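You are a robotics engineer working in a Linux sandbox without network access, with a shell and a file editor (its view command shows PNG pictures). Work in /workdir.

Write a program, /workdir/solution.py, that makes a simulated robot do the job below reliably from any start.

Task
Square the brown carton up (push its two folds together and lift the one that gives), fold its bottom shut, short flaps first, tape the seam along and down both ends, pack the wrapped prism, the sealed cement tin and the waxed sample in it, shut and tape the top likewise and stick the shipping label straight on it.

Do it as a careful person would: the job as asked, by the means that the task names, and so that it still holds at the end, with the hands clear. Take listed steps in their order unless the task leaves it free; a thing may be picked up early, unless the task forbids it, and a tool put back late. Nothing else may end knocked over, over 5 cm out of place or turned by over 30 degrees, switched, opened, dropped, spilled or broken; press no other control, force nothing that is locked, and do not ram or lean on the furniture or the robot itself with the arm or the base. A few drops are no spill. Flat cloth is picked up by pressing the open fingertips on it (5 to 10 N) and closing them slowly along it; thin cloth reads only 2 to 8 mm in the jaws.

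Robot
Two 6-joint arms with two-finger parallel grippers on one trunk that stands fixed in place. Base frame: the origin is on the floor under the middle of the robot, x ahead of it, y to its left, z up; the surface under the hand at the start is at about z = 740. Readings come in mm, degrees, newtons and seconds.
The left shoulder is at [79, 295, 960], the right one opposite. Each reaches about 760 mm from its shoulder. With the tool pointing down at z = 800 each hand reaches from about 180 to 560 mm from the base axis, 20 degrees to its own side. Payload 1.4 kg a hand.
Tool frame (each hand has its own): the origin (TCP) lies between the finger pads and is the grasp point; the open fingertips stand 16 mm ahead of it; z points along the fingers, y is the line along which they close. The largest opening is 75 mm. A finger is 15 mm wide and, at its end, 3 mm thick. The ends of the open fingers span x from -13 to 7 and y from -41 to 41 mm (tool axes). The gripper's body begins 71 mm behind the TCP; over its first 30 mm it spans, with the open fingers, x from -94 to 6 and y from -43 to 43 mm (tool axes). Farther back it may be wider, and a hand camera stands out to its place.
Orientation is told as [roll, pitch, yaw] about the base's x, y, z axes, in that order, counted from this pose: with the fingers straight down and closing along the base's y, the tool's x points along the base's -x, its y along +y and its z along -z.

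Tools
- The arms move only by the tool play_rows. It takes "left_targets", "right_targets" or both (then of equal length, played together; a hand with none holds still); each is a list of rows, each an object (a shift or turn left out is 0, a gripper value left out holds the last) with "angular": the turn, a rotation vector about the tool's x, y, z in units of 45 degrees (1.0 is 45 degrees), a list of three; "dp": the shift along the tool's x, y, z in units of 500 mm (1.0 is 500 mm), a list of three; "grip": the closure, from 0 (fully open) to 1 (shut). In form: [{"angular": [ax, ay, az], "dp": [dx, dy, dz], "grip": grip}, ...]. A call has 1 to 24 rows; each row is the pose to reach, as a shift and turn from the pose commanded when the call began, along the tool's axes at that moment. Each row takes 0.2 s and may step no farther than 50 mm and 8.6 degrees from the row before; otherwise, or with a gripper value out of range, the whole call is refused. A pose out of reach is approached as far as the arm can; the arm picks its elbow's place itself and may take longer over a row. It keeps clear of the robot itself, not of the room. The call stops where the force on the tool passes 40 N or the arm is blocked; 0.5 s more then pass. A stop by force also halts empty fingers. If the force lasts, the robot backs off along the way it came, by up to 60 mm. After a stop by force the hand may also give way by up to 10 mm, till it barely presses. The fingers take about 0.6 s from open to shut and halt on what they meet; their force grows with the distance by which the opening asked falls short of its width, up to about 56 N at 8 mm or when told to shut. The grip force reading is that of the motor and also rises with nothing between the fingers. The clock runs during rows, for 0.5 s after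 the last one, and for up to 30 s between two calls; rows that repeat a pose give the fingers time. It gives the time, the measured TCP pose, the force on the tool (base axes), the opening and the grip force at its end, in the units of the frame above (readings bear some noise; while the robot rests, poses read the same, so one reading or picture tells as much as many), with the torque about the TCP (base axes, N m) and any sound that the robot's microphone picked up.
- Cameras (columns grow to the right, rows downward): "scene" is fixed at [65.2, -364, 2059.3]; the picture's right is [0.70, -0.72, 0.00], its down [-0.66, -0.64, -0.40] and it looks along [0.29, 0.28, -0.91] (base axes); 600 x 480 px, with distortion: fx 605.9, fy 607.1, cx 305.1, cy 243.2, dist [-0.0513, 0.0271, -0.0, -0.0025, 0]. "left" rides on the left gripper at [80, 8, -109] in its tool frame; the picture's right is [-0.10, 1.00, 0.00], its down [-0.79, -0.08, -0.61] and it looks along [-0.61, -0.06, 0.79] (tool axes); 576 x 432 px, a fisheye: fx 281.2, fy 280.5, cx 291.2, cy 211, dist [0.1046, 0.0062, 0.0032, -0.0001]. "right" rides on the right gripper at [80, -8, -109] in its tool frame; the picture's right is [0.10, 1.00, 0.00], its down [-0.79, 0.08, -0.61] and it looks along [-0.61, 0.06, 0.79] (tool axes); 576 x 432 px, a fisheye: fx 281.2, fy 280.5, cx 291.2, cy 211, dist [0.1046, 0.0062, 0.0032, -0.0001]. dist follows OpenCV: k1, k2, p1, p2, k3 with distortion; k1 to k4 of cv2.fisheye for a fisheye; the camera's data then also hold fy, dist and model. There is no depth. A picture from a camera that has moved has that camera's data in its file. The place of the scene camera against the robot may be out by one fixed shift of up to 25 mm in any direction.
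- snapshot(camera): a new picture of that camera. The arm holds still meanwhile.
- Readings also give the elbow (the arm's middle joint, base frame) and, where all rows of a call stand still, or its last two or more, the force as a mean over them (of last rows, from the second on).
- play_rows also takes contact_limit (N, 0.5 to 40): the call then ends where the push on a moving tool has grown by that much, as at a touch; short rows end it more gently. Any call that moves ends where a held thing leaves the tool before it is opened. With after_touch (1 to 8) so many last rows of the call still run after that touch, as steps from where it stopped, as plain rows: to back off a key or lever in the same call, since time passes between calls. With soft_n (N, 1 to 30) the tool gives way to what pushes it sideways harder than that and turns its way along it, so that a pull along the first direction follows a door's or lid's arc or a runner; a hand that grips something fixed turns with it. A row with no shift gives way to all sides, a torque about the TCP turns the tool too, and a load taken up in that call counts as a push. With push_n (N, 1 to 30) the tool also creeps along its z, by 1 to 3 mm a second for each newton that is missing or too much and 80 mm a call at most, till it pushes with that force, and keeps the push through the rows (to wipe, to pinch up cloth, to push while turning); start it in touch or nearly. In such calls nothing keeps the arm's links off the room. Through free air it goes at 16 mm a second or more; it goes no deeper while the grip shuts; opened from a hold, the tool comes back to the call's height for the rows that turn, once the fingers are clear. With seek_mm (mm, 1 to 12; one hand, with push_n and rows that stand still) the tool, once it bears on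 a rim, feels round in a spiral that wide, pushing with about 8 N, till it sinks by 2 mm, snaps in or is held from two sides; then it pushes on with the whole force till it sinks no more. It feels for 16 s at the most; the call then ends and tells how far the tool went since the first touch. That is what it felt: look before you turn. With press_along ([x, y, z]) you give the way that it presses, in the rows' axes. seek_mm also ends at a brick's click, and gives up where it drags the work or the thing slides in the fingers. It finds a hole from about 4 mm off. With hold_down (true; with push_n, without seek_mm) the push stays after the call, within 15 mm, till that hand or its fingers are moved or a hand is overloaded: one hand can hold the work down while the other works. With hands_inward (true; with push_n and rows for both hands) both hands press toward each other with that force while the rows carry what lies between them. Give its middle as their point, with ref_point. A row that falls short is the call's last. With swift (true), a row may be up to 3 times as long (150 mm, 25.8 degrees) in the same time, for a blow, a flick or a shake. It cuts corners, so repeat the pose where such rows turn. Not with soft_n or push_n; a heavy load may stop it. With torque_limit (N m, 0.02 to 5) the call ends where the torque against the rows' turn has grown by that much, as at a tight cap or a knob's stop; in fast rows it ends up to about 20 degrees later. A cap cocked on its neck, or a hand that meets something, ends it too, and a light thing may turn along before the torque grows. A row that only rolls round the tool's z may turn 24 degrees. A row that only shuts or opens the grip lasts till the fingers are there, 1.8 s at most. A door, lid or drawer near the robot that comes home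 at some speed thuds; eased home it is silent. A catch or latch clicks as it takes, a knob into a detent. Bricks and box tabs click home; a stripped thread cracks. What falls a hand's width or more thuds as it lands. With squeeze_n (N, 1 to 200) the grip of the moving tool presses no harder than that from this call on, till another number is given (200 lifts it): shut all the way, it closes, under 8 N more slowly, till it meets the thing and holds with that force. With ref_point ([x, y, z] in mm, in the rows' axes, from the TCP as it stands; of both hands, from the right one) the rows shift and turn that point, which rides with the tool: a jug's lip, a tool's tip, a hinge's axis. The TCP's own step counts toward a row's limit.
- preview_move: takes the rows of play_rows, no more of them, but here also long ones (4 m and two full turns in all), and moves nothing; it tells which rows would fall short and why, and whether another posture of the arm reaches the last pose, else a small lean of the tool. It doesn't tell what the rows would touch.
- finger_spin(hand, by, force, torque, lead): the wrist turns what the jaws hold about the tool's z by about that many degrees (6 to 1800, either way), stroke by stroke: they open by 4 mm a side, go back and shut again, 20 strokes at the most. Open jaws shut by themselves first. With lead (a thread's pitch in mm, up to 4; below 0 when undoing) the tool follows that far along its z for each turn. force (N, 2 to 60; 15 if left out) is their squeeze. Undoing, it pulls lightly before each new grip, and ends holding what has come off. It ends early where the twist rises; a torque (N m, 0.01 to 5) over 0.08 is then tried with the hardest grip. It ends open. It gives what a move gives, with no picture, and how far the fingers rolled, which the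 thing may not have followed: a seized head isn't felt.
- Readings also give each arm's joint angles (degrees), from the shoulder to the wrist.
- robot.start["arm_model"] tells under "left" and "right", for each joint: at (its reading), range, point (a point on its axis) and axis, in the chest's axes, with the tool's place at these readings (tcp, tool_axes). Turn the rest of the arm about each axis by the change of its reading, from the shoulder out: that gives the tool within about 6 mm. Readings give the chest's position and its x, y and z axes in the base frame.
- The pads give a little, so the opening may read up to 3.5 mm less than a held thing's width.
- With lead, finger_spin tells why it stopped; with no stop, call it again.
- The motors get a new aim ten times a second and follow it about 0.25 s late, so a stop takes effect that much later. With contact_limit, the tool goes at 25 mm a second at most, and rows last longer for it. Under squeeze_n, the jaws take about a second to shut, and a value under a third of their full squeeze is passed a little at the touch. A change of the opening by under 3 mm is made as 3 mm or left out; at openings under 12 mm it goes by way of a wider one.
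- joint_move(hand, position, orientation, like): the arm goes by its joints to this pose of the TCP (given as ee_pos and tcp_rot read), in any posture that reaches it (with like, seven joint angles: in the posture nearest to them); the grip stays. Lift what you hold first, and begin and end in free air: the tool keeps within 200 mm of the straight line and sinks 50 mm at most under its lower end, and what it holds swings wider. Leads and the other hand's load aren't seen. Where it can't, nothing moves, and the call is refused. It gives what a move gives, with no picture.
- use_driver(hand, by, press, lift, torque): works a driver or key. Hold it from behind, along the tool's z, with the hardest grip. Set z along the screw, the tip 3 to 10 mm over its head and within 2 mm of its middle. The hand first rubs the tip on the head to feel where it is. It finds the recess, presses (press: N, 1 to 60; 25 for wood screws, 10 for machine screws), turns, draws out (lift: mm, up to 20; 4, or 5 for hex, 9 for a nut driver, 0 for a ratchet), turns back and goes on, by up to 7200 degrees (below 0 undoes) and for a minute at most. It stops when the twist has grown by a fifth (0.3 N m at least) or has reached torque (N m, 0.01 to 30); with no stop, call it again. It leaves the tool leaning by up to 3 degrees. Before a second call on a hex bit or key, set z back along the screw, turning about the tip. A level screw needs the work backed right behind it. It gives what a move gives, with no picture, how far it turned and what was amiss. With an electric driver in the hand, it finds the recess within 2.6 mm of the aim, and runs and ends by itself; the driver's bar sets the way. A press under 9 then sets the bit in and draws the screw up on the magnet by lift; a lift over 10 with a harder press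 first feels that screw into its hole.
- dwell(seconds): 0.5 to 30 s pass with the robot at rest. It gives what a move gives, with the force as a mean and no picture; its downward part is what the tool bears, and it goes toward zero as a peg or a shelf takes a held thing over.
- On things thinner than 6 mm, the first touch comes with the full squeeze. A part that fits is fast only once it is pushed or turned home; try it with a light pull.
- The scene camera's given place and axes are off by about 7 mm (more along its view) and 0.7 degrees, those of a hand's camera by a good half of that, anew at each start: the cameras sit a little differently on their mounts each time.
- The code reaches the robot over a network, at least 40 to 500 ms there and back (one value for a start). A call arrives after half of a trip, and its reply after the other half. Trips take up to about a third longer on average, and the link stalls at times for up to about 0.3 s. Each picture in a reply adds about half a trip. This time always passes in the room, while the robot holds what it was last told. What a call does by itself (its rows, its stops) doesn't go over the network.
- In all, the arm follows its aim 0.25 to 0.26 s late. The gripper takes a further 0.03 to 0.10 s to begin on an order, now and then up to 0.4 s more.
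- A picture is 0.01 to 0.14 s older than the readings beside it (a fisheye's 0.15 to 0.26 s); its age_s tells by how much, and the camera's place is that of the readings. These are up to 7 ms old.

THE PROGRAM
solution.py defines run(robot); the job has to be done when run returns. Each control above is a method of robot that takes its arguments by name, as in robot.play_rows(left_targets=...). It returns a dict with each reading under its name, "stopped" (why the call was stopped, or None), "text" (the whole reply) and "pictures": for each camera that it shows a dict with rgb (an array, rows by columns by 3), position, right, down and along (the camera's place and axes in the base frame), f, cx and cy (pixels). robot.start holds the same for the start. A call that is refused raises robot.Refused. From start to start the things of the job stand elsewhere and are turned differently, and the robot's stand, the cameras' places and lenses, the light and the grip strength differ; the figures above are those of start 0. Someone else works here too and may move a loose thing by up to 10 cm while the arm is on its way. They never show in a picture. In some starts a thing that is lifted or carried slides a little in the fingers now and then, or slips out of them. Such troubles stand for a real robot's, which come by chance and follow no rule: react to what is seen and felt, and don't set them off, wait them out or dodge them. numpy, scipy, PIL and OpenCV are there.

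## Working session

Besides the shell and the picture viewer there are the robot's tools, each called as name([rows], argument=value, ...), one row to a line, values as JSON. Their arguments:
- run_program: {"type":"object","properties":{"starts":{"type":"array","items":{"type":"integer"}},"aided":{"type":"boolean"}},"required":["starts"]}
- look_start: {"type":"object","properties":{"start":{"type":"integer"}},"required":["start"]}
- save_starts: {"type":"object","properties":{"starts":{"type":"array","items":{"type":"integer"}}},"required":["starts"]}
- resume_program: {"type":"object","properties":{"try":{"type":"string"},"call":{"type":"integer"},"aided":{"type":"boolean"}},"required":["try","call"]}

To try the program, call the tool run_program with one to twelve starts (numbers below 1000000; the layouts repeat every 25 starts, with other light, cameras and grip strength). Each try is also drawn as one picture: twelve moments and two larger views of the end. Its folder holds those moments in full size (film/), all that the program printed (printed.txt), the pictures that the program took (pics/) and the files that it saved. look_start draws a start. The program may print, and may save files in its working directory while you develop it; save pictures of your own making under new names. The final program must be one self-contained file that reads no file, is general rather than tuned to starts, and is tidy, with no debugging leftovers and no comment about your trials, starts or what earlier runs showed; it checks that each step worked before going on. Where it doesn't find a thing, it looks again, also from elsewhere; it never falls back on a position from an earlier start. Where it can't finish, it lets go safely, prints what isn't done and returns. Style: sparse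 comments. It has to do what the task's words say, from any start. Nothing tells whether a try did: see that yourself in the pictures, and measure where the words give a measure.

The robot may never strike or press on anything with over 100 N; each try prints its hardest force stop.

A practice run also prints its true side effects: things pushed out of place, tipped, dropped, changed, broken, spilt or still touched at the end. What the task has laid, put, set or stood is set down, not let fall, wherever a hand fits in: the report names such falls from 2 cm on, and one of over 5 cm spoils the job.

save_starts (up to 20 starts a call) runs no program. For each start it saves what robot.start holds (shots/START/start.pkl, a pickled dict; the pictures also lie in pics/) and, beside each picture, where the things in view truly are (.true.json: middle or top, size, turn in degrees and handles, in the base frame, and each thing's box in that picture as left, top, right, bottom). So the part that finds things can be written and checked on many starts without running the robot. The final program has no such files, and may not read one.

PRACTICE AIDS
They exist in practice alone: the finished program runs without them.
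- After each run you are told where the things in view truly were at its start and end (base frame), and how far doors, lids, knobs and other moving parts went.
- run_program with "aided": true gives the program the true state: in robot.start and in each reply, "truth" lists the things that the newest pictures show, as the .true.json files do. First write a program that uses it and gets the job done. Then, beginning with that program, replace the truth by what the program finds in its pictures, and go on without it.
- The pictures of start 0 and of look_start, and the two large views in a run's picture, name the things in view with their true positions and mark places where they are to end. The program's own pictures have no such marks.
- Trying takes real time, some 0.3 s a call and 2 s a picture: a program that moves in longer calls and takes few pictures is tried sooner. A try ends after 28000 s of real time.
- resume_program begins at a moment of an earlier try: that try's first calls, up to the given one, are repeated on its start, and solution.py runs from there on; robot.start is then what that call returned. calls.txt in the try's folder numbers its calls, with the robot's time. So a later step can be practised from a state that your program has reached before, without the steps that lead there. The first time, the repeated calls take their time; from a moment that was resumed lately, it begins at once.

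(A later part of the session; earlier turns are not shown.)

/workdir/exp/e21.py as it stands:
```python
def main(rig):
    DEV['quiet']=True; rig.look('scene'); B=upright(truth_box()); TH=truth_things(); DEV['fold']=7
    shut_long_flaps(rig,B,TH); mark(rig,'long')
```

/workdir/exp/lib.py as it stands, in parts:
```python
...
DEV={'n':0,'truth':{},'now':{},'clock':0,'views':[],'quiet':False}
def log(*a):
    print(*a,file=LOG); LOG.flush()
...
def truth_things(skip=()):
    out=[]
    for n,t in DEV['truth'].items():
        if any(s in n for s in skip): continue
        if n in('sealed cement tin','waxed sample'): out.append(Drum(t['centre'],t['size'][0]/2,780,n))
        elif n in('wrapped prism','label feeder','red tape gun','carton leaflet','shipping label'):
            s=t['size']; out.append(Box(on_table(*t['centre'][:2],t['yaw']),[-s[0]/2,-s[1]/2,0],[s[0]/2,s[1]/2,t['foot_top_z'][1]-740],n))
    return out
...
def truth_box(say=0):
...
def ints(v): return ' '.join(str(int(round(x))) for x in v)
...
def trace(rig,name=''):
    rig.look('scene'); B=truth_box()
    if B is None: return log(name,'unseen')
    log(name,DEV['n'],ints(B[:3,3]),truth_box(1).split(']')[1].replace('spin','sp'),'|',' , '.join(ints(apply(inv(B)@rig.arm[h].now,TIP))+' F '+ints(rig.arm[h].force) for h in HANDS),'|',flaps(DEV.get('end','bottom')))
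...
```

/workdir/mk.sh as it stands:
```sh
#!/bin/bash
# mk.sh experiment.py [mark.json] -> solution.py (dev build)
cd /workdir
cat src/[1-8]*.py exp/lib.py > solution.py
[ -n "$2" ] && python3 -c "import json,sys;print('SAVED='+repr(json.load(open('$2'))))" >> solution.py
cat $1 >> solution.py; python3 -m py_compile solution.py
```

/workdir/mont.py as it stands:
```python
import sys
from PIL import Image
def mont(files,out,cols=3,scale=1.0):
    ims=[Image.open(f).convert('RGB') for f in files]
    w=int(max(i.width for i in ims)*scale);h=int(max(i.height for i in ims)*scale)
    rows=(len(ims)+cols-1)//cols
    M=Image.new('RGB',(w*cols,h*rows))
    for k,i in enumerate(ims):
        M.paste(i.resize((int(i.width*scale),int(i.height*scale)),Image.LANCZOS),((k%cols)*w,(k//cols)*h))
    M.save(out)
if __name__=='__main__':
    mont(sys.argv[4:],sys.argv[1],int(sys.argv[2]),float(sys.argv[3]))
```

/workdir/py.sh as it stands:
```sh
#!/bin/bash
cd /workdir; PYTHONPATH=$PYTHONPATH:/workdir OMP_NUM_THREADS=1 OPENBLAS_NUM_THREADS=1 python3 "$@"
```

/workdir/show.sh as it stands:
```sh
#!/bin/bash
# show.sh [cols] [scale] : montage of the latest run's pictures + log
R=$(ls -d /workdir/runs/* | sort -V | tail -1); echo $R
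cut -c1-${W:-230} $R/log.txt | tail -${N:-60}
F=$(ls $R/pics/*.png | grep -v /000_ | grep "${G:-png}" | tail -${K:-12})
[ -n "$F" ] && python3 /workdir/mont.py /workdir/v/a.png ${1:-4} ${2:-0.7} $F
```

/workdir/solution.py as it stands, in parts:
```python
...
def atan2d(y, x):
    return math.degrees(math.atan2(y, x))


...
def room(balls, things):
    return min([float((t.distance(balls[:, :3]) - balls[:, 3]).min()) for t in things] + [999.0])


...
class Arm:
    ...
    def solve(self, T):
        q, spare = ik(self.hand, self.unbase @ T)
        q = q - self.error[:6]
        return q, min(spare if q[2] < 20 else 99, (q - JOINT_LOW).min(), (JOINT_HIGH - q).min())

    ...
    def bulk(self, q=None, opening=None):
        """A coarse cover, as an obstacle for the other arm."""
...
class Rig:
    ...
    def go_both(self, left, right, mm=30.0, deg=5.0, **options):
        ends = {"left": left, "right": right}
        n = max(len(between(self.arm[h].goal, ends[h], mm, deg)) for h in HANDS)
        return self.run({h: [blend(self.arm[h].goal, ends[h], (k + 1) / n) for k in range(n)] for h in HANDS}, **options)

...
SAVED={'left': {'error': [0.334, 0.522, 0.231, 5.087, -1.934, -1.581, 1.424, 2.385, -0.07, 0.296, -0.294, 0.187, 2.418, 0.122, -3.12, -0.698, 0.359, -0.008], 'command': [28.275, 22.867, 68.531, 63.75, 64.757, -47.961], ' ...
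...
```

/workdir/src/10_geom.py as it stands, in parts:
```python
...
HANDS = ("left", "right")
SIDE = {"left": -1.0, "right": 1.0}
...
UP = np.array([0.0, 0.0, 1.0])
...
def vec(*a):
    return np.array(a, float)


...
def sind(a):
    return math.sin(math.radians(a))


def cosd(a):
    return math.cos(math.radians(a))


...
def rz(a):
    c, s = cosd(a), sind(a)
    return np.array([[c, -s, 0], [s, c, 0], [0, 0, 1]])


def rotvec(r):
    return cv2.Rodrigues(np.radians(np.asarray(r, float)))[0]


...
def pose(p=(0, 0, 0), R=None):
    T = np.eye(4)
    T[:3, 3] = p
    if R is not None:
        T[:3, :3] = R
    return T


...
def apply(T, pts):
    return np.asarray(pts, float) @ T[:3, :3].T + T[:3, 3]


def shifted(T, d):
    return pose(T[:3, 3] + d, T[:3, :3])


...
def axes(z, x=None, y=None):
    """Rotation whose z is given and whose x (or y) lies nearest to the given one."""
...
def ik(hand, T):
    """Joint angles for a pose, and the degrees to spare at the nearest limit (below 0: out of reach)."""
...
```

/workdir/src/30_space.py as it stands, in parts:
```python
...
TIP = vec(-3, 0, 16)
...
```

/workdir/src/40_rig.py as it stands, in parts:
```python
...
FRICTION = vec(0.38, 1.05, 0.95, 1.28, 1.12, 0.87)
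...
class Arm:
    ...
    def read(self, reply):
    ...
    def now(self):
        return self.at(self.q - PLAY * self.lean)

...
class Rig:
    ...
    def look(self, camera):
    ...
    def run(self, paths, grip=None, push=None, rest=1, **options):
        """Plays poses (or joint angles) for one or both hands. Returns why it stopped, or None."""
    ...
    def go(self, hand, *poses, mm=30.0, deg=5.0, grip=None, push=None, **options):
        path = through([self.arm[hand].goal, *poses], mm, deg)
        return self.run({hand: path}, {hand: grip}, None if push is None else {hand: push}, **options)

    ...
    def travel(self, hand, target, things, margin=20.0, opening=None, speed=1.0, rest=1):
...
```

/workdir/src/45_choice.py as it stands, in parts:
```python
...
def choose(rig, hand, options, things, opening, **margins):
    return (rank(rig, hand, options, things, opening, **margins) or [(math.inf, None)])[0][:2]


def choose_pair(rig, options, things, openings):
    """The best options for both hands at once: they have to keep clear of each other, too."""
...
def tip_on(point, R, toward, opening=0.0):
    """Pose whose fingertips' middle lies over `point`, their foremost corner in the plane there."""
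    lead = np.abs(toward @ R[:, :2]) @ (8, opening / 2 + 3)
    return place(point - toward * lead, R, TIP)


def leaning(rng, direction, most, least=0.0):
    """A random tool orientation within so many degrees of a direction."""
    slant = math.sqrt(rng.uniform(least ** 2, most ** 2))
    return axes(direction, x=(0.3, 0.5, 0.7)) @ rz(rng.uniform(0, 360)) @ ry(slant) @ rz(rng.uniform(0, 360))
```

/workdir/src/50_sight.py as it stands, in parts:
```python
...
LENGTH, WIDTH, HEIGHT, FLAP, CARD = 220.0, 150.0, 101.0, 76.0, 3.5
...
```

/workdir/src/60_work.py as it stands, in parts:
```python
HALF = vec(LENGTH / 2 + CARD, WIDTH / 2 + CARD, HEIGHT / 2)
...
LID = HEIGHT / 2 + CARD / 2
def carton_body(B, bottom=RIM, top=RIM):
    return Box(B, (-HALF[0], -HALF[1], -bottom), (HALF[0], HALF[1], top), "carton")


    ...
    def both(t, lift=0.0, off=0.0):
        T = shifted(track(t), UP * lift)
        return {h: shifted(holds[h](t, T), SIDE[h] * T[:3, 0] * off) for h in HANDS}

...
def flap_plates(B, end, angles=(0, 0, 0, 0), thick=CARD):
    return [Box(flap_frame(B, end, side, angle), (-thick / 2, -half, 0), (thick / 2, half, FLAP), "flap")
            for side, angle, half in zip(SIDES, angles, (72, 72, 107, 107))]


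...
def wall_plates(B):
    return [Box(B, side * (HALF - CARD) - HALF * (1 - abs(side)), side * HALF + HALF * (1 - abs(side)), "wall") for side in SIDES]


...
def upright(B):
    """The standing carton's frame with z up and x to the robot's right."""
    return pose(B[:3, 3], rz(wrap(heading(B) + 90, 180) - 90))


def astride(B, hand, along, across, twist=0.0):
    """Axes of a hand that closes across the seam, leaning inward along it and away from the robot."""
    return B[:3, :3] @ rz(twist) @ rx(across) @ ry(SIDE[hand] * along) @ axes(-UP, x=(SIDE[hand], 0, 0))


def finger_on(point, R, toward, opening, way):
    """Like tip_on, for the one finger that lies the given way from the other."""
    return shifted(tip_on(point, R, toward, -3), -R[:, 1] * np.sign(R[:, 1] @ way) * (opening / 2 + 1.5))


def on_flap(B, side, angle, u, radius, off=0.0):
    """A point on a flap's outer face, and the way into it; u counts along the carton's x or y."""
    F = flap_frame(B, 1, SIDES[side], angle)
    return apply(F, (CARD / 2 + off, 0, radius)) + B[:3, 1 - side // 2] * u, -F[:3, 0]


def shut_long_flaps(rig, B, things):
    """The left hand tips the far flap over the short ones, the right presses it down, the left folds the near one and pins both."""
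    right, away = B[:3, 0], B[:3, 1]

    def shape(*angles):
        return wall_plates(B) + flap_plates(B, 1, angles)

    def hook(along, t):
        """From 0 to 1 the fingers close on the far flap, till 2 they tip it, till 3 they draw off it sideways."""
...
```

View /workdir/v/a.png

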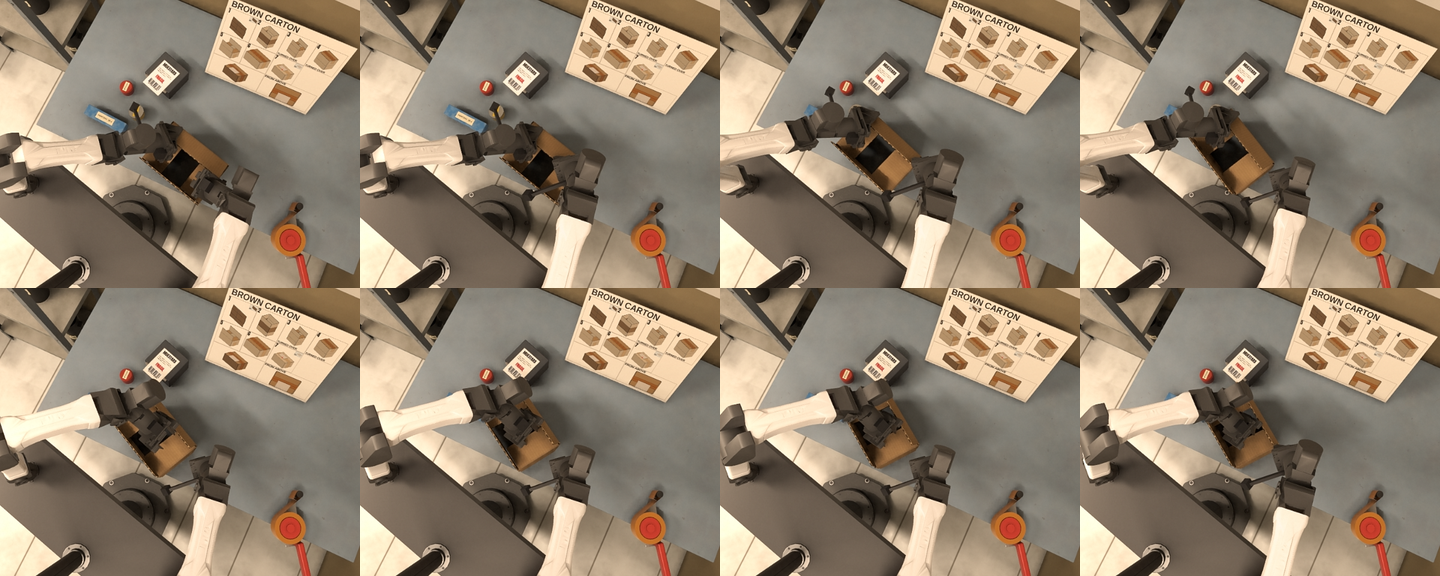

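```bash
cd /workdir && cat > exp/e22.py <<'E'
def main(rig):
    DEV['quiet']=True; rig.look('scene'); TH=truth_things()
    for roll in(0,60,-60,110,-110):
      for down,fwd in((5,10),(25,10),(40,10),(5,40),(25,30)):
        B=upright(truth_box()); P={}
        for h in HANDS:
            inward=-SIDE[h]*B[:3,0]
            R=rotvec(vec(down,-SIDE[h]*fwd)@(np.cross(UP,inward),UP))@axes(inward,x=-B[:3,1]*cosd(roll)+UP*sind(roll))
            P[h]=tip_on(apply(B,(SIDE[h]*HALF[0],0,22)),R,inward)
        if any(choose(rig,h,[(0,[shifted(P[h],-UP*25)],1)],TH,0)[1] is None for h in HANDS): continue
        u={h:SIDE[h]*B[:3,0] for h in HANDS}
        for h in HANDS: rig.travel(h,shifted(P[h],u[h]*18),TH+[carton_body(B)],opening=0)
        rig.run({h:[shifted(P[h],u[h]*d) for d in(10,4,0,0,0)] for h in HANDS},push={h:[-u[h]*f for f in(0,0,0,4,9)] for h in HANDS})
        z0=[apply(rig.arm[h].now,TIP) for h in HANDS]
        rig.run({h:[P[h]]*3 for h in HANDS},push={h:[-u[h]*9-UP*f for f in(1.5,3,4.5)] for h in HANDS})
        log('roll',roll,'down',down,'fwd',fwd,*[f"| {h[0]} n_tool {ints(np.degrees(np.arcsin(-u[h]@rig.arm[h].now[:3,:2])))} slid {ints(apply(rig.arm[h].now,TIP)-z)} F {ints(rig.arm[h].force)}" for h,z in zip(HANDS,z0)])
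        rig.run({h:[shifted(P[h],u[h]*d) for d in(0,8,20)] for h in HANDS},push={h:[-u[h]*f-UP*f/2 for f in(3,0,0)] for h in HANDS}); rig.look('scene')
E
./mk.sh exp/e22.py runs/056_start20/mark_short.json
```

```text
(no output)
```

resume_program(try="056_start20", call=108, aided=true)

```text
start 20: the program ran to its end; ended at 324 s after 68 calls; force stops 0; side effects: none; picture: runs/060_start20/film.png
truly, at the start (base frame, mm): brown carton middle [463.0, -23.0, 742.0], turned -74.0 degrees; wrapped prism middle [385.0, 274.0, 760.0], turned -79.0 degrees; brown carton inside top [420.0, -35.0, 818.0], turned -74.0 degrees; sealed cement tin middle [476.0, 202.0, 760.0], turned -155.0 degrees; waxed sample middle [526.0, 292.0, 760.0], turned -165.0 degrees; shipping label middle [624.0, 200.0, 815.0], turned -95.0 degrees; brown carton left bottom flap middle [371.0, -13.0, 748.0], turned to 0.0 degrees (shut 90.0, open 0.0); brown carton front bottom flap middle [377.0, -48.0, 742.0], turned to 0.0 degrees (shut 90.0, open 0.0); brown carton left wall middle [453.0, 11.0, 748.0], turned to 2.0 degrees (shut 90.0, open 0.0); brown carton back bottom flap middle [419.0, -191.0, 751.0], turned to 0.0 degrees (shut 90.0, open 0.0); brown carton back wall middle [505.0, -167.0, 751.0], turned to 178.0 degrees (shut 90.0, open 0.0); brown carton left top flap middle [534.0, 35.0, 748.0], turned to 0.0 degrees (shut 90.0, open 0.0); brown carton front top flap middle [548.0, 2.0, 742.0], turned to 0.0 degrees (shut 90.0, open 0.0); label feeder middle [650.0, 198.0, 777.0], turned -95.0 degrees; brown carton back top flap middle [590.0, -142.0, 751.0], turned to 0.0 degrees (shut 90.0, open 0.0)
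truly, at the end (base frame, mm): brown carton middle [360.0, -74.0, 866.0], turned -74.0 degrees; wrapped prism middle [385.0, 274.0, 760.0], turned -79.0 degrees; brown carton inside top [434.0, -54.0, 911.0], turned -74.0 degrees; sealed cement tin middle [476.0, 202.0, 760.0], turned -155.0 degrees; waxed sample middle [526.0, 292.0, 760.0], turned -165.0 degrees; shipping label middle [624.0, 200.0, 815.0], turned -95.0 degrees; brown carton left wall middle [405.0, 51.0, 866.0], turned to 87.3 degrees (shut 90.0, open 0.0); brown carton right wall middle [465.0, -165.0, 866.0], turned to 87.3 degrees (shut 90.0, open 0.0); brown carton left bottom flap middle [413.0, 16.0, 926.0], turned to 70.3 degrees (shut 90.0, open 0.0); brown carton right bottom flap middle [457.0, -130.0, 926.0], turned to 70.1 degrees (shut 90.0, open 0.0); brown carton left top flap middle [406.0, 50.0, 782.0], turned to 1.2 degrees (shut 90.0, open 0.0); brown carton right top flap middle [465.0, -165.0, 782.0], turned to -0.0 degrees (shut 90.0, open 0.0); brown carton back wall middle [510.0, -40.0, 866.0], turned to 92.7 degrees (shut 90.0, open 0.0); brown carton front bottom flap middle [360.0, -74.0, 955.0], turned to 0.1 degrees (shut 90.0, open 0.0); brown carton back bottom flap middle [510.0, -40.0, 955.0], turned to 0.0 degrees (shut 90.0, open 0.0); brown carton front top flap middle [360.0, -74.0, 778.0], turned to 0.1 degrees (shut 90.0, open 0.0)
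truly, parts that move: brown carton left bottom flap turns from 90 (shut) to 0 (open) degrees: 0 at the start, 0 to 70.4 on the way, 70.3 at the end; brown carton front bottom flap turns from 90 (shut) to 0 (open) degrees: 0 at the start, 0 to 0.1 on the way, 0.1 at the end; brown carton left wall turns from 90 (shut) to 0 (open) degrees: 2 at the start, 2 to 90.6 on the way, 87.3 at the end; brown carton back bottom flap turns from 90 (shut) to 0 (open) degrees: 0 at the start, 0 to 0 on the way, 0 at the end; brown carton back wall turns from 90 (shut) to 0 (open) degrees: 178 at the start, 89.4 to 178 on the way, 92.7 at the end; brown carton left top flap turns from 90 (shut) to 0 (open) degrees: 0 at the start, 0 to 1.2 on the way, 1.2 at the end; brown carton front top flap turns from 90 (shut) to 0 (open) degrees: 0 at the start, 0 to 0.1 on the way, 0.1 at the end; brown carton back top flap turns from 90 (shut) to 0 (open) degrees: 0 at the start, 0 to 1.6 on the way, 1.1 at the end
```

```bash
cd /workdir && G=xx ./show.sh
```

```text
/workdir/runs/060_start20
roll 0 down 5 fwd 10 | l n_tool 10 -5 slid 0 0 -1 F -1 7 5 | r n_tool 10 5 slid 0 0 -2 F 1 -8 2
roll 0 down 25 fwd 10 | l n_tool 10 -26 slid 2 1 -9 F -1 5 1 | r n_tool 9 27 slid -1 0 -10 F 2 -6 0
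roll 0 down 40 fwd 10 | l n_tool 9 -40 slid -1 1 -9 F -2 6 1 | r n_tool 9 40 slid -1 0 -3 F 2 -8 1
roll 0 down 25 fwd 30 | l n_tool 29 -25 slid -4 1 -12 F -1 6 1 | r n_tool 29 25 slid -1 0 -6 F 2 -6 -1
roll 60 down 25 fwd 10 | l n_tool 29 -4 slid 3 1 -12 F -1 7 1 | r n_tool 28 5 slid -2 1 -8 F 1 -8 0
roll 60 down 40 fwd 10 | l n_tool 41 -11 slid -1 2 -14 F -2 6 1 | r n_tool 40 12 slid -2 0 -7 F 2 -6 0
roll -60 down 25 fwd 10 | l n_tool -17 -21 slid -2 2 -10 F -3 5 1 | r n_tool -16 20 slid -1 1 -3 F 2 -6 0
roll -60 down 40 fwd 10 | l n_tool -28 -27 slid -2 1 -8 F -2 6 1 | r n_tool -28 27 slid -4 0 -6 F 4 -7 0
roll -60 down 25 fwd 30 | l n_tool -6 -38 slid -1 0 -7 F -2 7 2 | r n_tool -6 38 slid -3 0 -4 F 3 -5 0
roll -110 down 40 fwd 10 | l n_tool -41 4 slid -4 1 -8 F -2 7 0 | r n_tool -40 -4 slid -6 0 -5 F 3 -6 -1
roll -110 down 25 fwd 30 | l n_tool -34 -18 slid -6 2 -14 F -1 6 1 | r n_tool -32 19 slid -8 1 -8 F 3 -6 0
```

```bash
cd /workdir
python3 - <<'E'
s=open('src/60_work.py').read()
s=s[:s.index("def shut_long_flaps")]+'''# Folding the far flap with one finger while the other stands on the short flap:
# that tip's place across and up, the hand's tilt, the opening, the push down and toward the robot.
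HOOK = np.array([(15, -9, 12, 75, 4, 0), (15, -9, 26, 75, 4, 0.5), (15, -9, 40, 72, 4.5, 1), (15, -9, 42, 51, 9, 2.5),
                 (15, -9, 42, 37, 11.5, 2), (0, -3, 20, 42, 10, 1.5), (-15, 6, 0, 54, 9, 0.5), (-15, 12, -10, 54, 12, 0),
                 (15, 7, -10, 23, 12, 0), (37, 3, -6, 0, 13, 0)])


def shut_long_flaps(rig, B, things):
    """Both hands hold the short flaps down and the right folds the far flap; the left folds the near one and pins both."""
    right, away = B[:3, 0], B[:3, 1]

    def shape(*angles):
        return wall_plates(B) + flap_plates(B, 1, angles)

    def hook(along, t):
        across, up, tilt, opening, down, pull = [np.interp(t, range(len(HOOK)), column) for column in HOOK.T]
        T = finger_on(apply(B, (70, across, HEIGHT / 2 + up)), astride(B, "right", along, tilt), -UP, opening, -away)
        return T, 1 - opening / 75, -UP * down - away * pull

    def press(R, across, angle):
        point, into = on_flap(B, 1, angle, across, 42)
        return tip_on(point, R, into)

    def pin(R, angle, off=0.0):
        point, into = on_flap(B, 3, angle, -40, 52, off)
        return finger_on(point, R, into, 50, -away)

    def options(h):
        for _ in range(200):
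            if h == "right":
                along = rig.rng.uniform(10, 45)
                way = functools.partial(hook, along)
                yield abs(along - 32) / 3, [way(t)[0] for t in (0, 3, 7)], way
            else:
                way = functools.partial(press, leaning(rig.rng, right - UP, 25), rig.rng.uniform(-40, -25))
                yield 0, [(way(100), shape(100, 100, a, 0)) for a in (0, 60, 90)], way

    def pin_options():
        for _ in range(100):
            along, twist = rig.rng.uniform(15, 55), rig.rng.uniform(-4, 4)
            way = functools.partial(pin, astride(B, "left", along, 0, twist))
            yield abs(twist) + abs(45 - along) / 5, [way(0, 15), way(45), way(90)], way

    cost, ways = choose_pair(rig, options, things, {"left": 0, "right": 75})
    cost3, near = choose(rig, "left", pin_options(), things, 50)
    log("long", cost, cost3)  # dev
    around = things + [carton_body(B)]
    rig.travel("left", shifted(ways["left"](70), UP * 75), around, opening=0)
    rig.travel("right", shifted(ways["right"](0)[0], UP * 105), around, opening=75)
    rig.go("left", ways["left"](100), mm=15, push=-UP * 4)
    rig.go("right", ways["right"](0)[0], mm=12)
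    poses, grips, forces = zip(*[ways["right"](t) for t in np.arange(0, len(HOOK) - 0.9, 0.25)])
    DEV['chunk'] = 4  # dev
    rig.run({"right": poses}, {"right": list(grips)}, {"right": list(forces)})
    DEV['chunk'] = 0  # dev
    rig.go("left", shifted(ways["left"](70), UP * 75))
    rig.travel("left", shifted(near(0, 15), UP * 45), things + shape(90, 90, 90, 0), opening=50)
    rig.go("left", near(0, 15), near(0), mm=15)
    angles = np.linspace(5, 90, 18)
    DEV['chunk'] = DEV.get('fold')  # dev
    rig.run({"left": [near(a) for a in angles]}, push={"left": [on_flap(B, 3, a, 0, 0)[1] * 6 * min(1, a / 55) for a in angles]})
    DEV['chunk'] = 0  # dev
    rig.run({"left": [near(90)]}, push={"left": -UP * 15})
    rig.go("right", shifted(poses[-1], UP * 50), mm=15)
    trace(rig, "pinned")  # dev
'''
open('src/60_work.py','w').write(s)
E
./mk.sh exp/e21.py runs/056_start20/mark_short.json
```

```text
(no output)
```

resume_program(try="056_start20", call=108, aided=true)

```text
start 20: the program ran to its end; ended at 202 s after 1 calls; force stops 0; side effects: none; picture: runs/061_start20/film.png
truly, at the start (base frame, mm): brown carton middle [463.0, -23.0, 742.0], turned -74.0 degrees; wrapped prism middle [385.0, 274.0, 760.0], turned -79.0 degrees; brown carton inside top [420.0, -35.0, 818.0], turned -74.0 degrees; sealed cement tin middle [476.0, 202.0, 760.0], turned -155.0 degrees; waxed sample middle [526.0, 292.0, 760.0], turned -165.0 degrees; shipping label middle [624.0, 200.0, 815.0], turned -95.0 degrees; brown carton left bottom flap middle [371.0, -13.0, 748.0], turned to 0.0 degrees (shut 90.0, open 0.0); brown carton front bottom flap middle [377.0, -48.0, 742.0], turned to 0.0 degrees (shut 90.0, open 0.0); brown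 carton left wall middle [453.0, 11.0, 748.0], turned to 2.0 degrees (shut 90.0, open 0.0); brown carton back bottom flap middle [419.0, -191.0, 751.0], turned to 0.0 degrees (shut 90.0, open 0.0); brown carton back wall middle [505.0, -167.0, 751.0], turned to 178.0 degrees (shut 90.0, open 0.0); brown carton left top flap middle [534.0, 35.0, 748.0], turned to 0.0 degrees (shut 90.0, open 0.0); brown carton front top flap middle [548.0, 2.0, 742.0], turned to 0.0 degrees (shut 90.0, open 0.0); label feeder middle [650.0, 198.0, 777.0], turned -95.0 degrees; brown carton back top flap middle [590.0, -142.0, 751.0], turned to 0.0 degrees (shut 90.0, open 0.0)
truly, at the end (base frame, mm): brown carton middle [357.0, -61.0, 866.0], turned -92.0 degrees; wrapped prism middle [385.0, 274.0, 760.0], turned -79.0 degrees; brown carton inside top [433.0, -63.0, 911.0], turned -92.0 degrees; waxed sample middle [526.0, 292.0, 760.0], turned -165.0 degrees; shipping label middle [624.0, 200.0, 815.0], turned -95.0 degrees; brown carton right bottom flap middle [430.0, -138.0, 926.0], turned to 70.3 degrees (shut 90.0, open 0.0); brown carton left bottom flap middle [436.0, 13.0, 926.0], turned to 70.4 degrees (shut 90.0, open 0.0); brown carton right wall middle [430.0, -174.0, 866.0], turned to 90.6 degrees (shut 90.0, open 0.0); brown carton left wall middle [437.0, 49.0, 866.0], turned to 90.6 degrees (shut 90.0, open 0.0); brown carton front bottom flap middle [357.0, -61.0, 955.0], turned to 0.1 degrees (shut 90.0, open 0.0); brown carton back bottom flap middle [510.0, -64.0, 955.0], turned to 0.0 degrees (shut 90.0, open 0.0); brown carton back wall middle [510.0, -64.0, 866.0], turned to 89.4 degrees (shut 90.0, open 0.0); brown carton right top flap middle [430.0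, -174.0, 782.0], turned to -0.0 degrees (shut 90.0, open 0.0); brown carton left top flap middle [437.0, 49.0, 782.0], turned to 1.2 degrees (shut 90.0, open 0.0); brown carton front top flap middle [357.0, -61.0, 778.0], turned to 0.0 degrees (shut 90.0, open 0.0); brown carton back top flap middle [509.0, -64.0, 778.0], turned to 1.6 degrees (shut 90.0, open 0.0)
truly, parts that move: brown carton left bottom flap turns from 90 (shut) to 0 (open) degrees: 0 at the start, 0 to 70.4 on the way, 70.4 at the end; brown carton front bottom flap turns from 90 (shut) to 0 (open) degrees: 0 at the start, 0 to 0.1 on the way, 0.1 at the end; brown carton left wall turns from 90 (shut) to 0 (open) degrees: 2 at the start, 2 to 90.6 on the way, 90.6 at the end; brown carton back bottom flap turns from 90 (shut) to 0 (open) degrees: 0 at the start, 0 to 0 on the way, 0 at the end; brown carton back wall turns from 90 (shut) to 0 (open) degrees: 178 at the start, 89.4 to 178 on the way, 89.4 at the end; brown carton left top flap turns from 90 (shut) to 0 (open) degrees: 0 at the start, 0 to 1.2 on the way, 1.2 at the end; brown carton front top flap turns from 90 (shut) to 0 (open) degrees: 0 at the start, 0 to 0 on the way, 0 at the end; brown carton back top flap turns from 90 (shut) to 0 (open) degrees: 0 at the start, 0 to 1.6 on the way, 1.6 at the end
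```

```bash
cd /workdir && K=8 ./show.sh 4 0.6
```

```text
/workdir/runs/061_start20
long inf 0.6995996332029147
Traceback (most recent call last):
  File "solution.py", line 1233, in run
    try: main(rig)
         ~~~~^^^^^
  File "solution.py", line 1338, in main
    shut_long_flaps(rig,B,TH); mark(rig,'long')
    ~~~~~~~~~~~~~~~^^^^^^^^^^
  File "solution.py", line 1159, in shut_long_flaps
    rig.travel("left", shifted(ways["left"](70), UP * 75), around, opening=0)
                               ~~~~^^^^^^^^
TypeError: 'NoneType' object is not subscriptable
```

View /workdir/v/a.png

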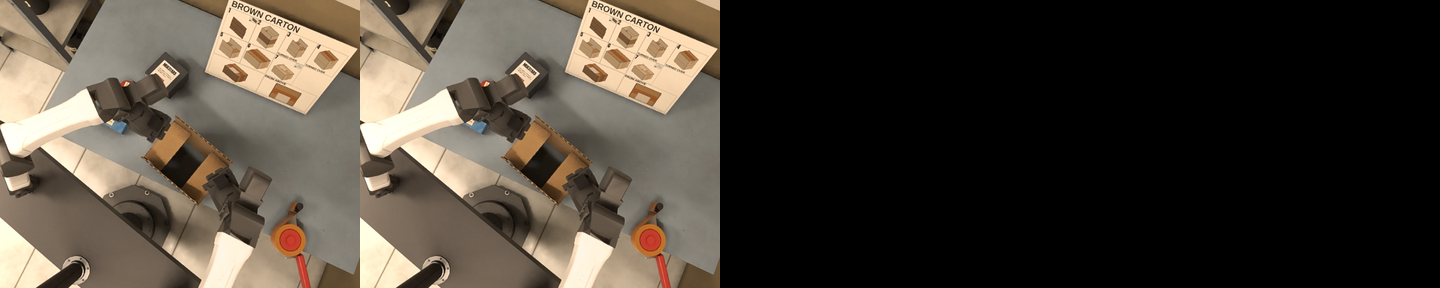

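```bash
cd /workdir && cat > dry.py <<'E'
"""dry.py: runs solution.py (dev build with SAVED) on ideal kinematics, no physics"""
import sys,os,pickle,time
os.makedirs('/tmp/dry',exist_ok=True); os.chdir('/tmp/dry')
G={}; exec(compile(open('/workdir/solution.py').read(),'/workdir/solution.py','exec'),G); np=G['np']
class R:
    Refused=RuntimeError; start=pickle.load(open('/workdir/shots/20/start.pkl','rb'))
def play(self,steps,options):
    for h in steps[0]:
        a=self.arm[h]; a.command,a.aim,a.lean=steps[-1][h][:3]; a.q=a.aim.copy()
        if steps[-1][h][3] is not None: a.opening=75*(1-steps[-1][h][3])
    return None,len(steps)
G['Rig'].play=play; G['Rig'].look=lambda s,c:None; G['log']=print; G['trace']=G['DEV']['trace']=lambda *a:None
rank=G['rank']
def loud(rig,hand,options,*a,**k):
    options=list(options); t=time.time(); b=rank(rig,hand,options,*a,**k); print('  rank',hand,len(options),[round(float(x[0]),1) for x in b[:4]],b and np.array(b[0][2]).round()[[0,-1]].tolist(),f'{time.time()-t:.1f}s'); return b
G['rank']=loud
rig=G['Rig'](R); G['restore'](rig,G['SAVED']); G['DEV']['now']=G['DEV']['truth']
for a in rig.arm.values(): a.q=a.aim.copy()
G['main'](rig)
E
./py.sh dry.py 2>&1 | head -5
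```

```text
  rank left 200 [0.0, 0.0, 0.0, 0.0] [[25.0, 23.0, 102.0, 29.0, 56.0, 63.0], [25.0, 23.0, 102.0, 29.0, 56.0, 63.0]] 0.2s
  rank right 200 [] [] 0.0s
  rank left 100 [0.7] [[39.0, 12.0, 97.0, 35.0, 58.0, -41.0], [33.0, 27.0, 86.0, 34.0, 55.0, -47.0]] 0.0s
long inf 0.6995996332029147
Traceback (most recent call last):
```

```bash
cd /workdir && cat > exp/z.py <<'E'
from dev import *
for c in((434,-63),(400,-150),(480,-50),(500,-220)):
 for z in(866,796):
  B=pose((*c,z),rz(-90))
  for along in(20,40):
    o=[]
    for t in(0,3,7):
        across, up, tilt, opening, down, pull = HOOK[t]
        T = finger_on(apply(B, (70, across, HEIGHT / 2 + up)), astride(B, "right", along, tilt), -UP, opening, -B[:3,1]); q,s=ik('right',T); o.append(f"{q.round().astype(int).tolist()}{s:.0f}")
    print(c,z,along,*o)
E
./py.sh exp/z.py
```

```text
(434, -63) 866 20 [20, 27, 82, 52, 75, -70]36 [27, 4, 125, 6, 89, -71]47 [19, 42, 56, 85, 68, -70]3
(434, -63) 866 40 [12, 24, 91, 44, 53, -76]42 [15, 3, 130, -2, 61, -77]41 [11, 35, 71, 75, 49, -76]13
(434, -63) 796 20 [20, 31, 93, 38, 75, -70]48 [27, 13, 133, -12, 89, -71]42 [19, 42, 71, 69, 68, -70]19
(434, -63) 796 40 [12, 29, 101, 30, 53, -76]42 [15, 13, 138, -20, 61, -77]37 [11, 38, 82, 60, 49, -76]28
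(400, -150) 866 20 [9, 16, 98, 51, 72, -81]37 [13, -10, 137, 8, 79, -80]38 [8, 29, 77, 81, 69, -81]7
(400, -150) 866 40 [-1, 17, 99, 52, 50, -91]27 [-1, -7, 137, 8, 49, -91]27 [-1, 28, 82, 81, 50, -91]7
(400, -150) 796 20 [9, 20, 109, 36, 72, -81]37 [13, 1, 147, -12, 79, -80]28 [8, 31, 89, 66, 69, -81]22
(400, -150) 796 40 [-1, 23, 109, 37, 50, -91]27 [-1, 5, 146, -12, 49, -91]27 [-1, 32, 92, 66, 50, -91]22
(480, -50) 866 20 [20, 39, 63, 59, 75, -70]29 [25, 13, 113, 8, 88, -71]47 [19, 65, 14, 104, 68, -70]-16
(480, -50) 866 40 [12, 35, 74, 49, 53, -75]39 [15, 12, 119, -1, 61, -77]41 [12, 50, 46, 85, 49, -75]3
(480, -50) 796 20 [20, 41, 76, 45, 75, -70]43 [25, 21, 121, -8, 88, -71]47 [19, 57, 44, 82, 68, -70]6
(480, -50) 796 40 [12, 38, 85, 35, 53, -75]43 [15, 22, 126, -17, 61, -77]41 [12, 50, 62, 69, 49, -75]19
(500, -220) 866 20 [-2, 40, 62, 67, 70, -92]21 [-2, 11, 116, 12, 69, -92]26 [-2, 65, 14, 112, 70, -92]-24
(500, -220) 866 40 [-9, 45, 56, 75, 49, -102]13 [-12, 17, 109, 21, 43, -103]15 [-9, 67, 14, 116, 52, -101]-28
(500, -220) 796 20 [-2, 41, 75, 52, 70, -92]26 [-2, 19, 124, -4, 69, -92]26 [-2, 59, 40, 91, 70, -92]-3
(500, -220) 796 40 [-9, 47, 69, 60, 49, -102]16 [-12, 25, 116, 6, 43, -103]15 [-9, 64, 35, 98, 52, -101]-10
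```

```bash
cd /workdir && python3 - <<'E'
s=open('src/60_work.py').read()
a=s.index("# Folding the far flap with one"); b=s.index("def shut_long_flaps")
s=s[:a]+'''# Folding the far flap with one finger while the other stands on the short flap:
# the folding tip's place across and up, the hand's tilt and roll, the opening, the push down and toward the robot.
HOOK = np.array([(91, 7, 12, 0, 75, 4, 0), (85, 25, 26, 0, 75, 4, 0.5), (72.5, 39, 40, 0, 72, 4.5, 1),
                 (55, 27, 42, 0, 51, 9, 2.5), (45, 18, 42, 0, 37, 11.5, 2), (41, 7, 25, 15, 50, 12, 1.5),
                 (40, 2, 18, 40, 64, 11, 0.5), (40, 2, 18, 72, 64, 12, 0), (40, 2, 18, 72, 14, 12, 0)])


'''+s[b:]
s=s.replace('''        across, up, tilt, opening, down, pull = [np.interp(t, range(len(HOOK)), column) for column in HOOK.T]
        T = finger_on(apply(B, (70, across, HEIGHT / 2 + up)), astride(B, "right", along, tilt), -UP, opening, -away)
''','''        across, up, tilt, roll, opening, down, pull = [np.interp(t, range(len(HOOK)), column) for column in HOOK.T]
        R = astride(B, "right", along, tilt) @ rz(roll)
        T = finger_on(apply(B, (70, across, HEIGHT / 2 + up)), R, -UP, opening, away)
''').replace("[way(t)[0] for t in (0, 3, 7)], way","[way(0)[0], way(3)[0], (way(7)[0], shape(90, 90, 90, 0))], way")
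open('src/60_work.py','w').write(s)
E
./mk.sh exp/e21.py runs/056_start20/mark_short.json; ./py.sh dry.py 2>&1 | tail -8
```

```text
  rank left 200 [0.0, 0.0, 0.0, 0.0] [[25.0, 23.0, 102.0, 29.0, 56.0, 63.0], [25.0, 23.0, 102.0, 29.0, 56.0, 63.0]] 0.2s
  rank right 200 [0.0, 0.0, 0.1, 0.1] [[16.0, 24.0, 89.0, 46.0, 63.0, -71.0], [16.0, 21.0, 91.0, 41.0, 65.0, 1.0]] 0.0s
  rank left 100 [0.7] [[39.0, 12.0, 97.0, 35.0, 58.0, -41.0], [33.0, 27.0, 86.0, 34.0, 55.0, -47.0]] 0.0s
long 0.0408960514460117 0.6995996332029147
MARK long 108
```

resume_program(try="056_start20", call=108, aided=true)

```text
start 20: the program ran to its end; ended at 248 s after 35 calls; force stops 1, the hardest at 94 N; side effects: ship carton back bottom is still touched; ship carton right bottom is still touched; ship carton front bottom is still touched; picture: runs/062_start20/film.png
truly, at the start (base frame, mm): brown carton middle [463.0, -23.0, 742.0], turned -74.0 degrees; wrapped prism middle [385.0, 274.0, 760.0], turned -79.0 degrees; brown carton inside top [420.0, -35.0, 818.0], turned -74.0 degrees; sealed cement tin middle [476.0, 202.0, 760.0], turned -155.0 degrees; waxed sample middle [526.0, 292.0, 760.0], turned -165.0 degrees; shipping label middle [624.0, 200.0, 815.0], turned -95.0 degrees; brown carton left bottom flap middle [371.0, -13.0, 748.0], turned to 0.0 degrees (shut 90.0, open 0.0); brown carton front bottom flap middle [377.0, -48.0, 742.0], turned to 0.0 degrees (shut 90.0, open 0.0); brown carton left wall middle [453.0, 11.0, 748.0], turned to 2.0 degrees (shut 90.0, open 0.0); brown carton back bottom flap middle [419.0, -191.0, 751.0], turned to 0.0 degrees (shut 90.0, open 0.0); brown carton back wall middle [505.0, -167.0, 751.0], turned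 to 178.0 degrees (shut 90.0, open 0.0); brown carton left top flap middle [534.0, 35.0, 748.0], turned to 0.0 degrees (shut 90.0, open 0.0); brown carton front top flap middle [548.0, 2.0, 742.0], turned to 0.0 degrees (shut 90.0, open 0.0); label feeder middle [650.0, 198.0, 777.0], turned -95.0 degrees; brown carton back top flap middle [590.0, -142.0, 751.0], turned to 0.0 degrees (shut 90.0, open 0.0)
truly, at the end (base frame, mm): brown carton middle [398.0, -1.0, 867.0], turned -131.0 degrees; wrapped prism middle [385.0, 274.0, 760.0], turned -79.0 degrees; brown carton inside top [456.0, -51.0, 912.0], turned -131.0 degrees; sealed cement tin middle [476.0, 202.0, 760.0], turned -155.0 degrees; waxed sample middle [526.0, 292.0, 760.0], turned -165.0 degrees; shipping label middle [624.0, 200.0, 815.0], turned -95.0 degrees; brown carton front bottom flap middle [400.0, -3.0, 956.0], turned to 4.2 degrees (shut 90.0, open 0.0); brown carton back bottom flap middle [517.0, -108.0, 955.0], turned to -10.2 degrees (shut 90.0, open 0.0); brown carton right bottom flap middle [405.0, -111.0, 930.0], turned to 65.2 degrees (shut 90.0, open 0.0); brown carton left bottom flap middle [504.0, 5.0, 926.0], turned to 70.0 degrees (shut 90.0, open 0.0); brown carton back wall middle [512.0, -105.0, 867.0], turned to 91.3 degrees (shut 90.0, open 0.0); brown carton right wall middle [381.0, -138.0, 868.0], turned to 88.7 degrees (shut 90.0, open 0.0); brown carton left wall middle [528.0, 31.0, 866.0], turned to 88.7 degrees (shut 90.0, open 0.0); brown carton front top flap middle [394.0, 1.0, 778.0], turned to -7.8 degrees (shut 90.0, open 0.0); brown carton back top flap middle [511.0, -105.0, 778.0], turned to 0.3 degrees (shut 90.0, open 0.0); brown carton right top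 flap middle [381.0, -138.0, 783.0], turned to 0.1 degrees (shut 90.0, open 0.0)
truly, parts that move: brown carton left bottom flap turns from 90 (shut) to 0 (open) degrees: 0 at the start, 0 to 110 on the way, 70 at the end; brown carton front bottom flap turns from 90 (shut) to 0 (open) degrees: 0 at the start, -2.8 to 7.1 on the way, 4.2 at the end; brown carton left wall turns from 90 (shut) to 0 (open) degrees: 2 at the start, 2 to 92.6 on the way, 88.7 at the end; brown carton back bottom flap turns from 90 (shut) to 0 (open) degrees: 0 at the start, -10.2 to 24.4 on the way, -10.2 at the end; brown carton back wall turns from 90 (shut) to 0 (open) degrees: 178 at the start, 87.4 to 178 on the way, 91.3 at the end; brown carton left top flap turns from 90 (shut) to 0 (open) degrees: 0 at the start, 0 to 1.2 on the way, 1.2 at the end; brown carton front top flap turns from 90 (shut) to 0 (open) degrees: 0 at the start, -7.8 to 5.5 on the way, -7.8 at the end; brown carton back top flap turns from 90 (shut) to 0 (open) degrees: 0 at the start, -0.5 to 12.7 on the way, 0.3 at the end
```

```bash
cd /workdir && K=8 ./show.sh 4 0.6
```

```text
/workdir/runs/062_start20
long 0.0408960514460117 0.6995996332029147
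 115 424 -65 866  yaw -96.8 sp -180.0 tip 0.0 th 92.6 | -73 41 -36 F 0 0 4 , 65 -58 -51 F 4 -1 2 | 114 110 0 4
 117 412 -68 866  yaw -101.5 sp 180.0 tip -0.0 th 92.5 | -74 36 -37 F 1 1 3 , 60 -66 -53 F 3 1 3 | 121 110 0 10
 119 406 -68 867  yaw -102.7 sp -179.7 tip -0.3 th 92.1 | -74 32 -36 F -1 0 4 , 58 -73 -56 F 4 1 8 | 111 110 0 16
 121 405 -68 866  yaw -102.4 sp -179.8 tip -0.1 th 91.6 | -74 31 -36 F 0 -1 4 , 59 -70 -56 F 4 0 9 | 102 109 0 24
 123 406 -68 866  yaw -102.7 sp 180.0 tip -0.0 th 91.8 | -73 31 -37 F 0 -1 4 , 61 -56 -49 F -1 -2 13 | 110 108 0 23
 125 410 -69 866  yaw -102.6 sp 180.0 tip -0.0 th 91.8 | -73 33 -37 F -2 -2 3 , 59 -50 -51 F -1 -4 11 | 97 108 0 12
 127 410 -68 866  yaw -102.6 sp 180.0 tip -0.0 th 91.6 | -72 32 -37 F 0 -1 4 , 49 -65 -60 F -1 -4 10 | 80 108 0 3
 129 411 -47 867  yaw -109.8 sp 179.9 tip -0.0 th 91.7 | -49 35 -34 F 1 1 1 , 47 -70 -68 F -3 -2 12 | 64 104 -1 2
 131 414 -45 867  yaw -109.8 sp 179.7 tip 0.0 th 89.8 | -49 35 -34 F 2 4 4 , 49 -72 -69 F -5 -1 14 | 63 104 -2 1
 136 437 -41 877  yaw -125.0 sp 165.6 tip -0.0 th 89.7 | 0 58 -81 F -6 2 4 , 37 -71 -76 F 0 -2 8 | 65 70 -3 6
 138 437 -42 877  yaw -125.4 sp 165.1 tip -0.0 th 89.8 | 2 53 -77 F -8 6 16 , 36 -71 -76 F 2 -2 8 | 65 70 3 6
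 140 436 -42 877  yaw -125.3 sp 165.4 tip -0.0 th 90.2 | 4 51 -76 F -5 6 25 , 36 -72 -76 F 1 -1 12 | 66 70 6 5
142 t248 r [ 484 -143 959] e[0 0 0]/0.0 F[ 0 -1 -0] o13.7 g6 ['stopped in row 5 (left hand): the force on the tool passed its limit at 94 N (the readings are from after the stop); the commanded pose is now the measured one']
pinned 143 455 -53 867  yaw -131.0 sp -179.7 tip 0.5 th 88.7 | 3 57 -75 F -1 1 6 , 37 -81 -80 F 0 -1 0 | 65 70 4 -10
MARK long 143
```

View /workdir/v/a.png

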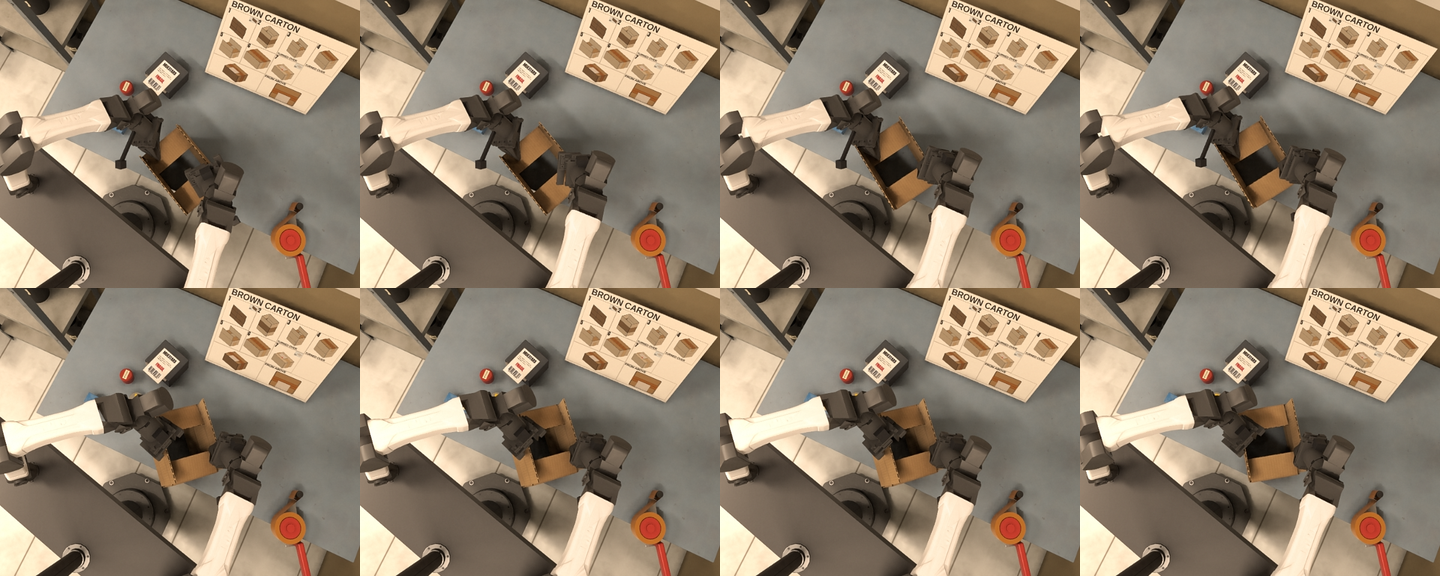

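```bash
cd /workdir
python3 - <<'E'
s=open('src/60_work.py').read()
a=s.index("# Folding the far flap with one")
s=s[:a]+'''# The left hand's way with the far flap: it pinches and tips it, slides up it, presses it down and makes room.
# Each row: the far fingertip's place across and up, the hand's tilt and roll, the opening, the push down and toward the robot.
HOOK = np.array([(115, 14, 22, 0, 60, 3, 0), (98, 9, 28, 0, 38, 3.5, 0), (80, 1, 34, 0, 16, 5, 0), (74, 0, 42, 0, 8, 5, 0),
                 (68, 15, 40, 0, 22, 2, 1), (53, 34, 36, 0, 45, 2, 2), (44, 38, 28, 10, 56, 3, 3), (31, 23, 18, 25, 56, 6, 2.5),
                 (28, 2, 18, 40, 56, 8, 0), (28, 2, 18, 72, 56, 14, 0), (28, 2, 18, 72, 14, 20, 0)])


def shut_long_flaps(rig, B, things):
    """Both hands hold the short flaps down and the left folds the far flap; the right folds the near one; the left pins both."""
    right, away = B[:3, 0], B[:3, 1]

    def shape(*angles):
        return wall_plates(B) + flap_plates(B, 1, angles)

    def hook(along, t):
        across, up, tilt, roll, opening, down, pull = [np.interp(t, range(len(HOOK)), column) for column in HOOK.T]
        level = atan2d(sind(tilt), sind(along) * cosd(tilt))
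        roll, opening = np.interp(t, (11, 12), (roll, level)), np.interp(t, (10, 11), (opening, 56))
        R = astride(B, "left", along, tilt) @ rz(-roll)
        T = finger_on(apply(B, (-62, across, HEIGHT / 2 + up)), R, -UP, opening, away - right)
        return T, 1 - opening / 75, -UP * down - away * pull

    def press(R, side, u, radius, angle, off=0.0):
        point, into = on_flap(B, side, angle, u, radius, off)
        return tip_on(point, R, into)

    def hook_options():
        for along in range(20, 50, 3):
            way = functools.partial(hook, along)
            yield abs(along - 35) / 3, [way(0)[0], way(3)[0], (way(10)[0], shape(90, 90, 90, 0)), way(12)[0]], way

    def short_options():
        for _ in range(300):
            way = functools.partial(press, leaning(rig.rng, -right - UP, 25), 0, rig.rng.uniform(-30, 0), 45)
            yield 0, [(way(98), shape(98, 98, 40, 0))], way

    def near_options():
        for _ in range(600):
            way = functools.partial(press, leaning(rig.rng, away - 1.3 * right - UP, 30), 3)
            yield 0, [(way(-58, -18, 0), [carton_body(B)]), (way(-10, 60, 0), [carton_body(B)]),
                      (way(-10, 56, 90), [carton_body(B, top=LID)])], way

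    def play(start, end):
        poses, grips, forces = zip(*[far(t) for t in np.arange(start + 0.25, end + 0.1, 0.25)])
        rig.run({"left": poses}, {"left": list(grips)}, {"left": list(forces)})

    left = rig.arm["left"]
    far = choose(rig, "left", hook_options(), things, 40)[1]
    busy = [left.bulk(left.solve(far(t)[0])[0], 75 * (1 - far(t)[1])) for t in (0, 3, 5, 10)]
    short = choose(rig, "right", short_options(), things + busy[:2], 0)[1]
    near = choose(rig, "right", near_options(), things + busy[3:], 0)[1]
    around = things + [carton_body(B)]
    rig.travel("left", shifted(far(0)[0], UP * 105), around, opening=60)
    rig.travel("right", shifted(short(70), UP * 75), around, opening=0)
    rig.go_both(far(0)[0], short(98), mm=12, push=dict.fromkeys(HANDS, -UP * 3))
    play(0, 3)
    trace(rig, "tipped")  # dev
    rig.go("right", shifted(short(70), UP * 75))
    rig.travel("right", near(-58, -18, 0, 15), around)
    rig.go("right", near(-58, -18, 0, 1), mm=6)
    trace(rig, "stop")  # dev
    DEV['chunk'] = 6  # dev
    play(3, 10)
    rig.go("right", near(-58, -18, 0, 15), near(-10, 60, 0, 15))
    angles = np.r_[0, 0, np.linspace(5, 90, 18)]
    rig.run({"right": [near(-10, 60 - a / 22, a) for a in angles]},
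            push={"right": [on_flap(B, 3, a, 0, 0)[1] * 5.5 * min(1, a / 55) - UP * a / 45 for a in angles]})
    DEV['chunk'] = 0  # dev
    play(10, 12)
    rig.go("right", near(20, 56, 90, 40), mm=15)
    trace(rig, "pinned")  # dev
'''
open('src/60_work.py','w').write(s)
E
./mk.sh exp/e21.py runs/056_start20/mark_short.json; ./py.sh dry.py 2>&1 | tail -8
```

```text
  rank left 10 [4.1] [[36.0, 34.0, 73.0, 36.0, 84.0, -56.0], [41.0, 28.0, 81.0, 38.0, 84.0, -11.0]] 0.0s
  rank right 300 [0.0] [[5.0, 19.0, 110.0, 37.0, 52.0, 78.0], [5.0, 19.0, 110.0, 37.0, 52.0, 78.0]] 0.0s
  rank right 600 [0.0] [[64.0, 12.0, 134.0, -14.0, 127.0, -48.0], [50.0, 7.0, 135.0, -15.0, 115.0, -58.0]] 0.0s
MARK long 108
```

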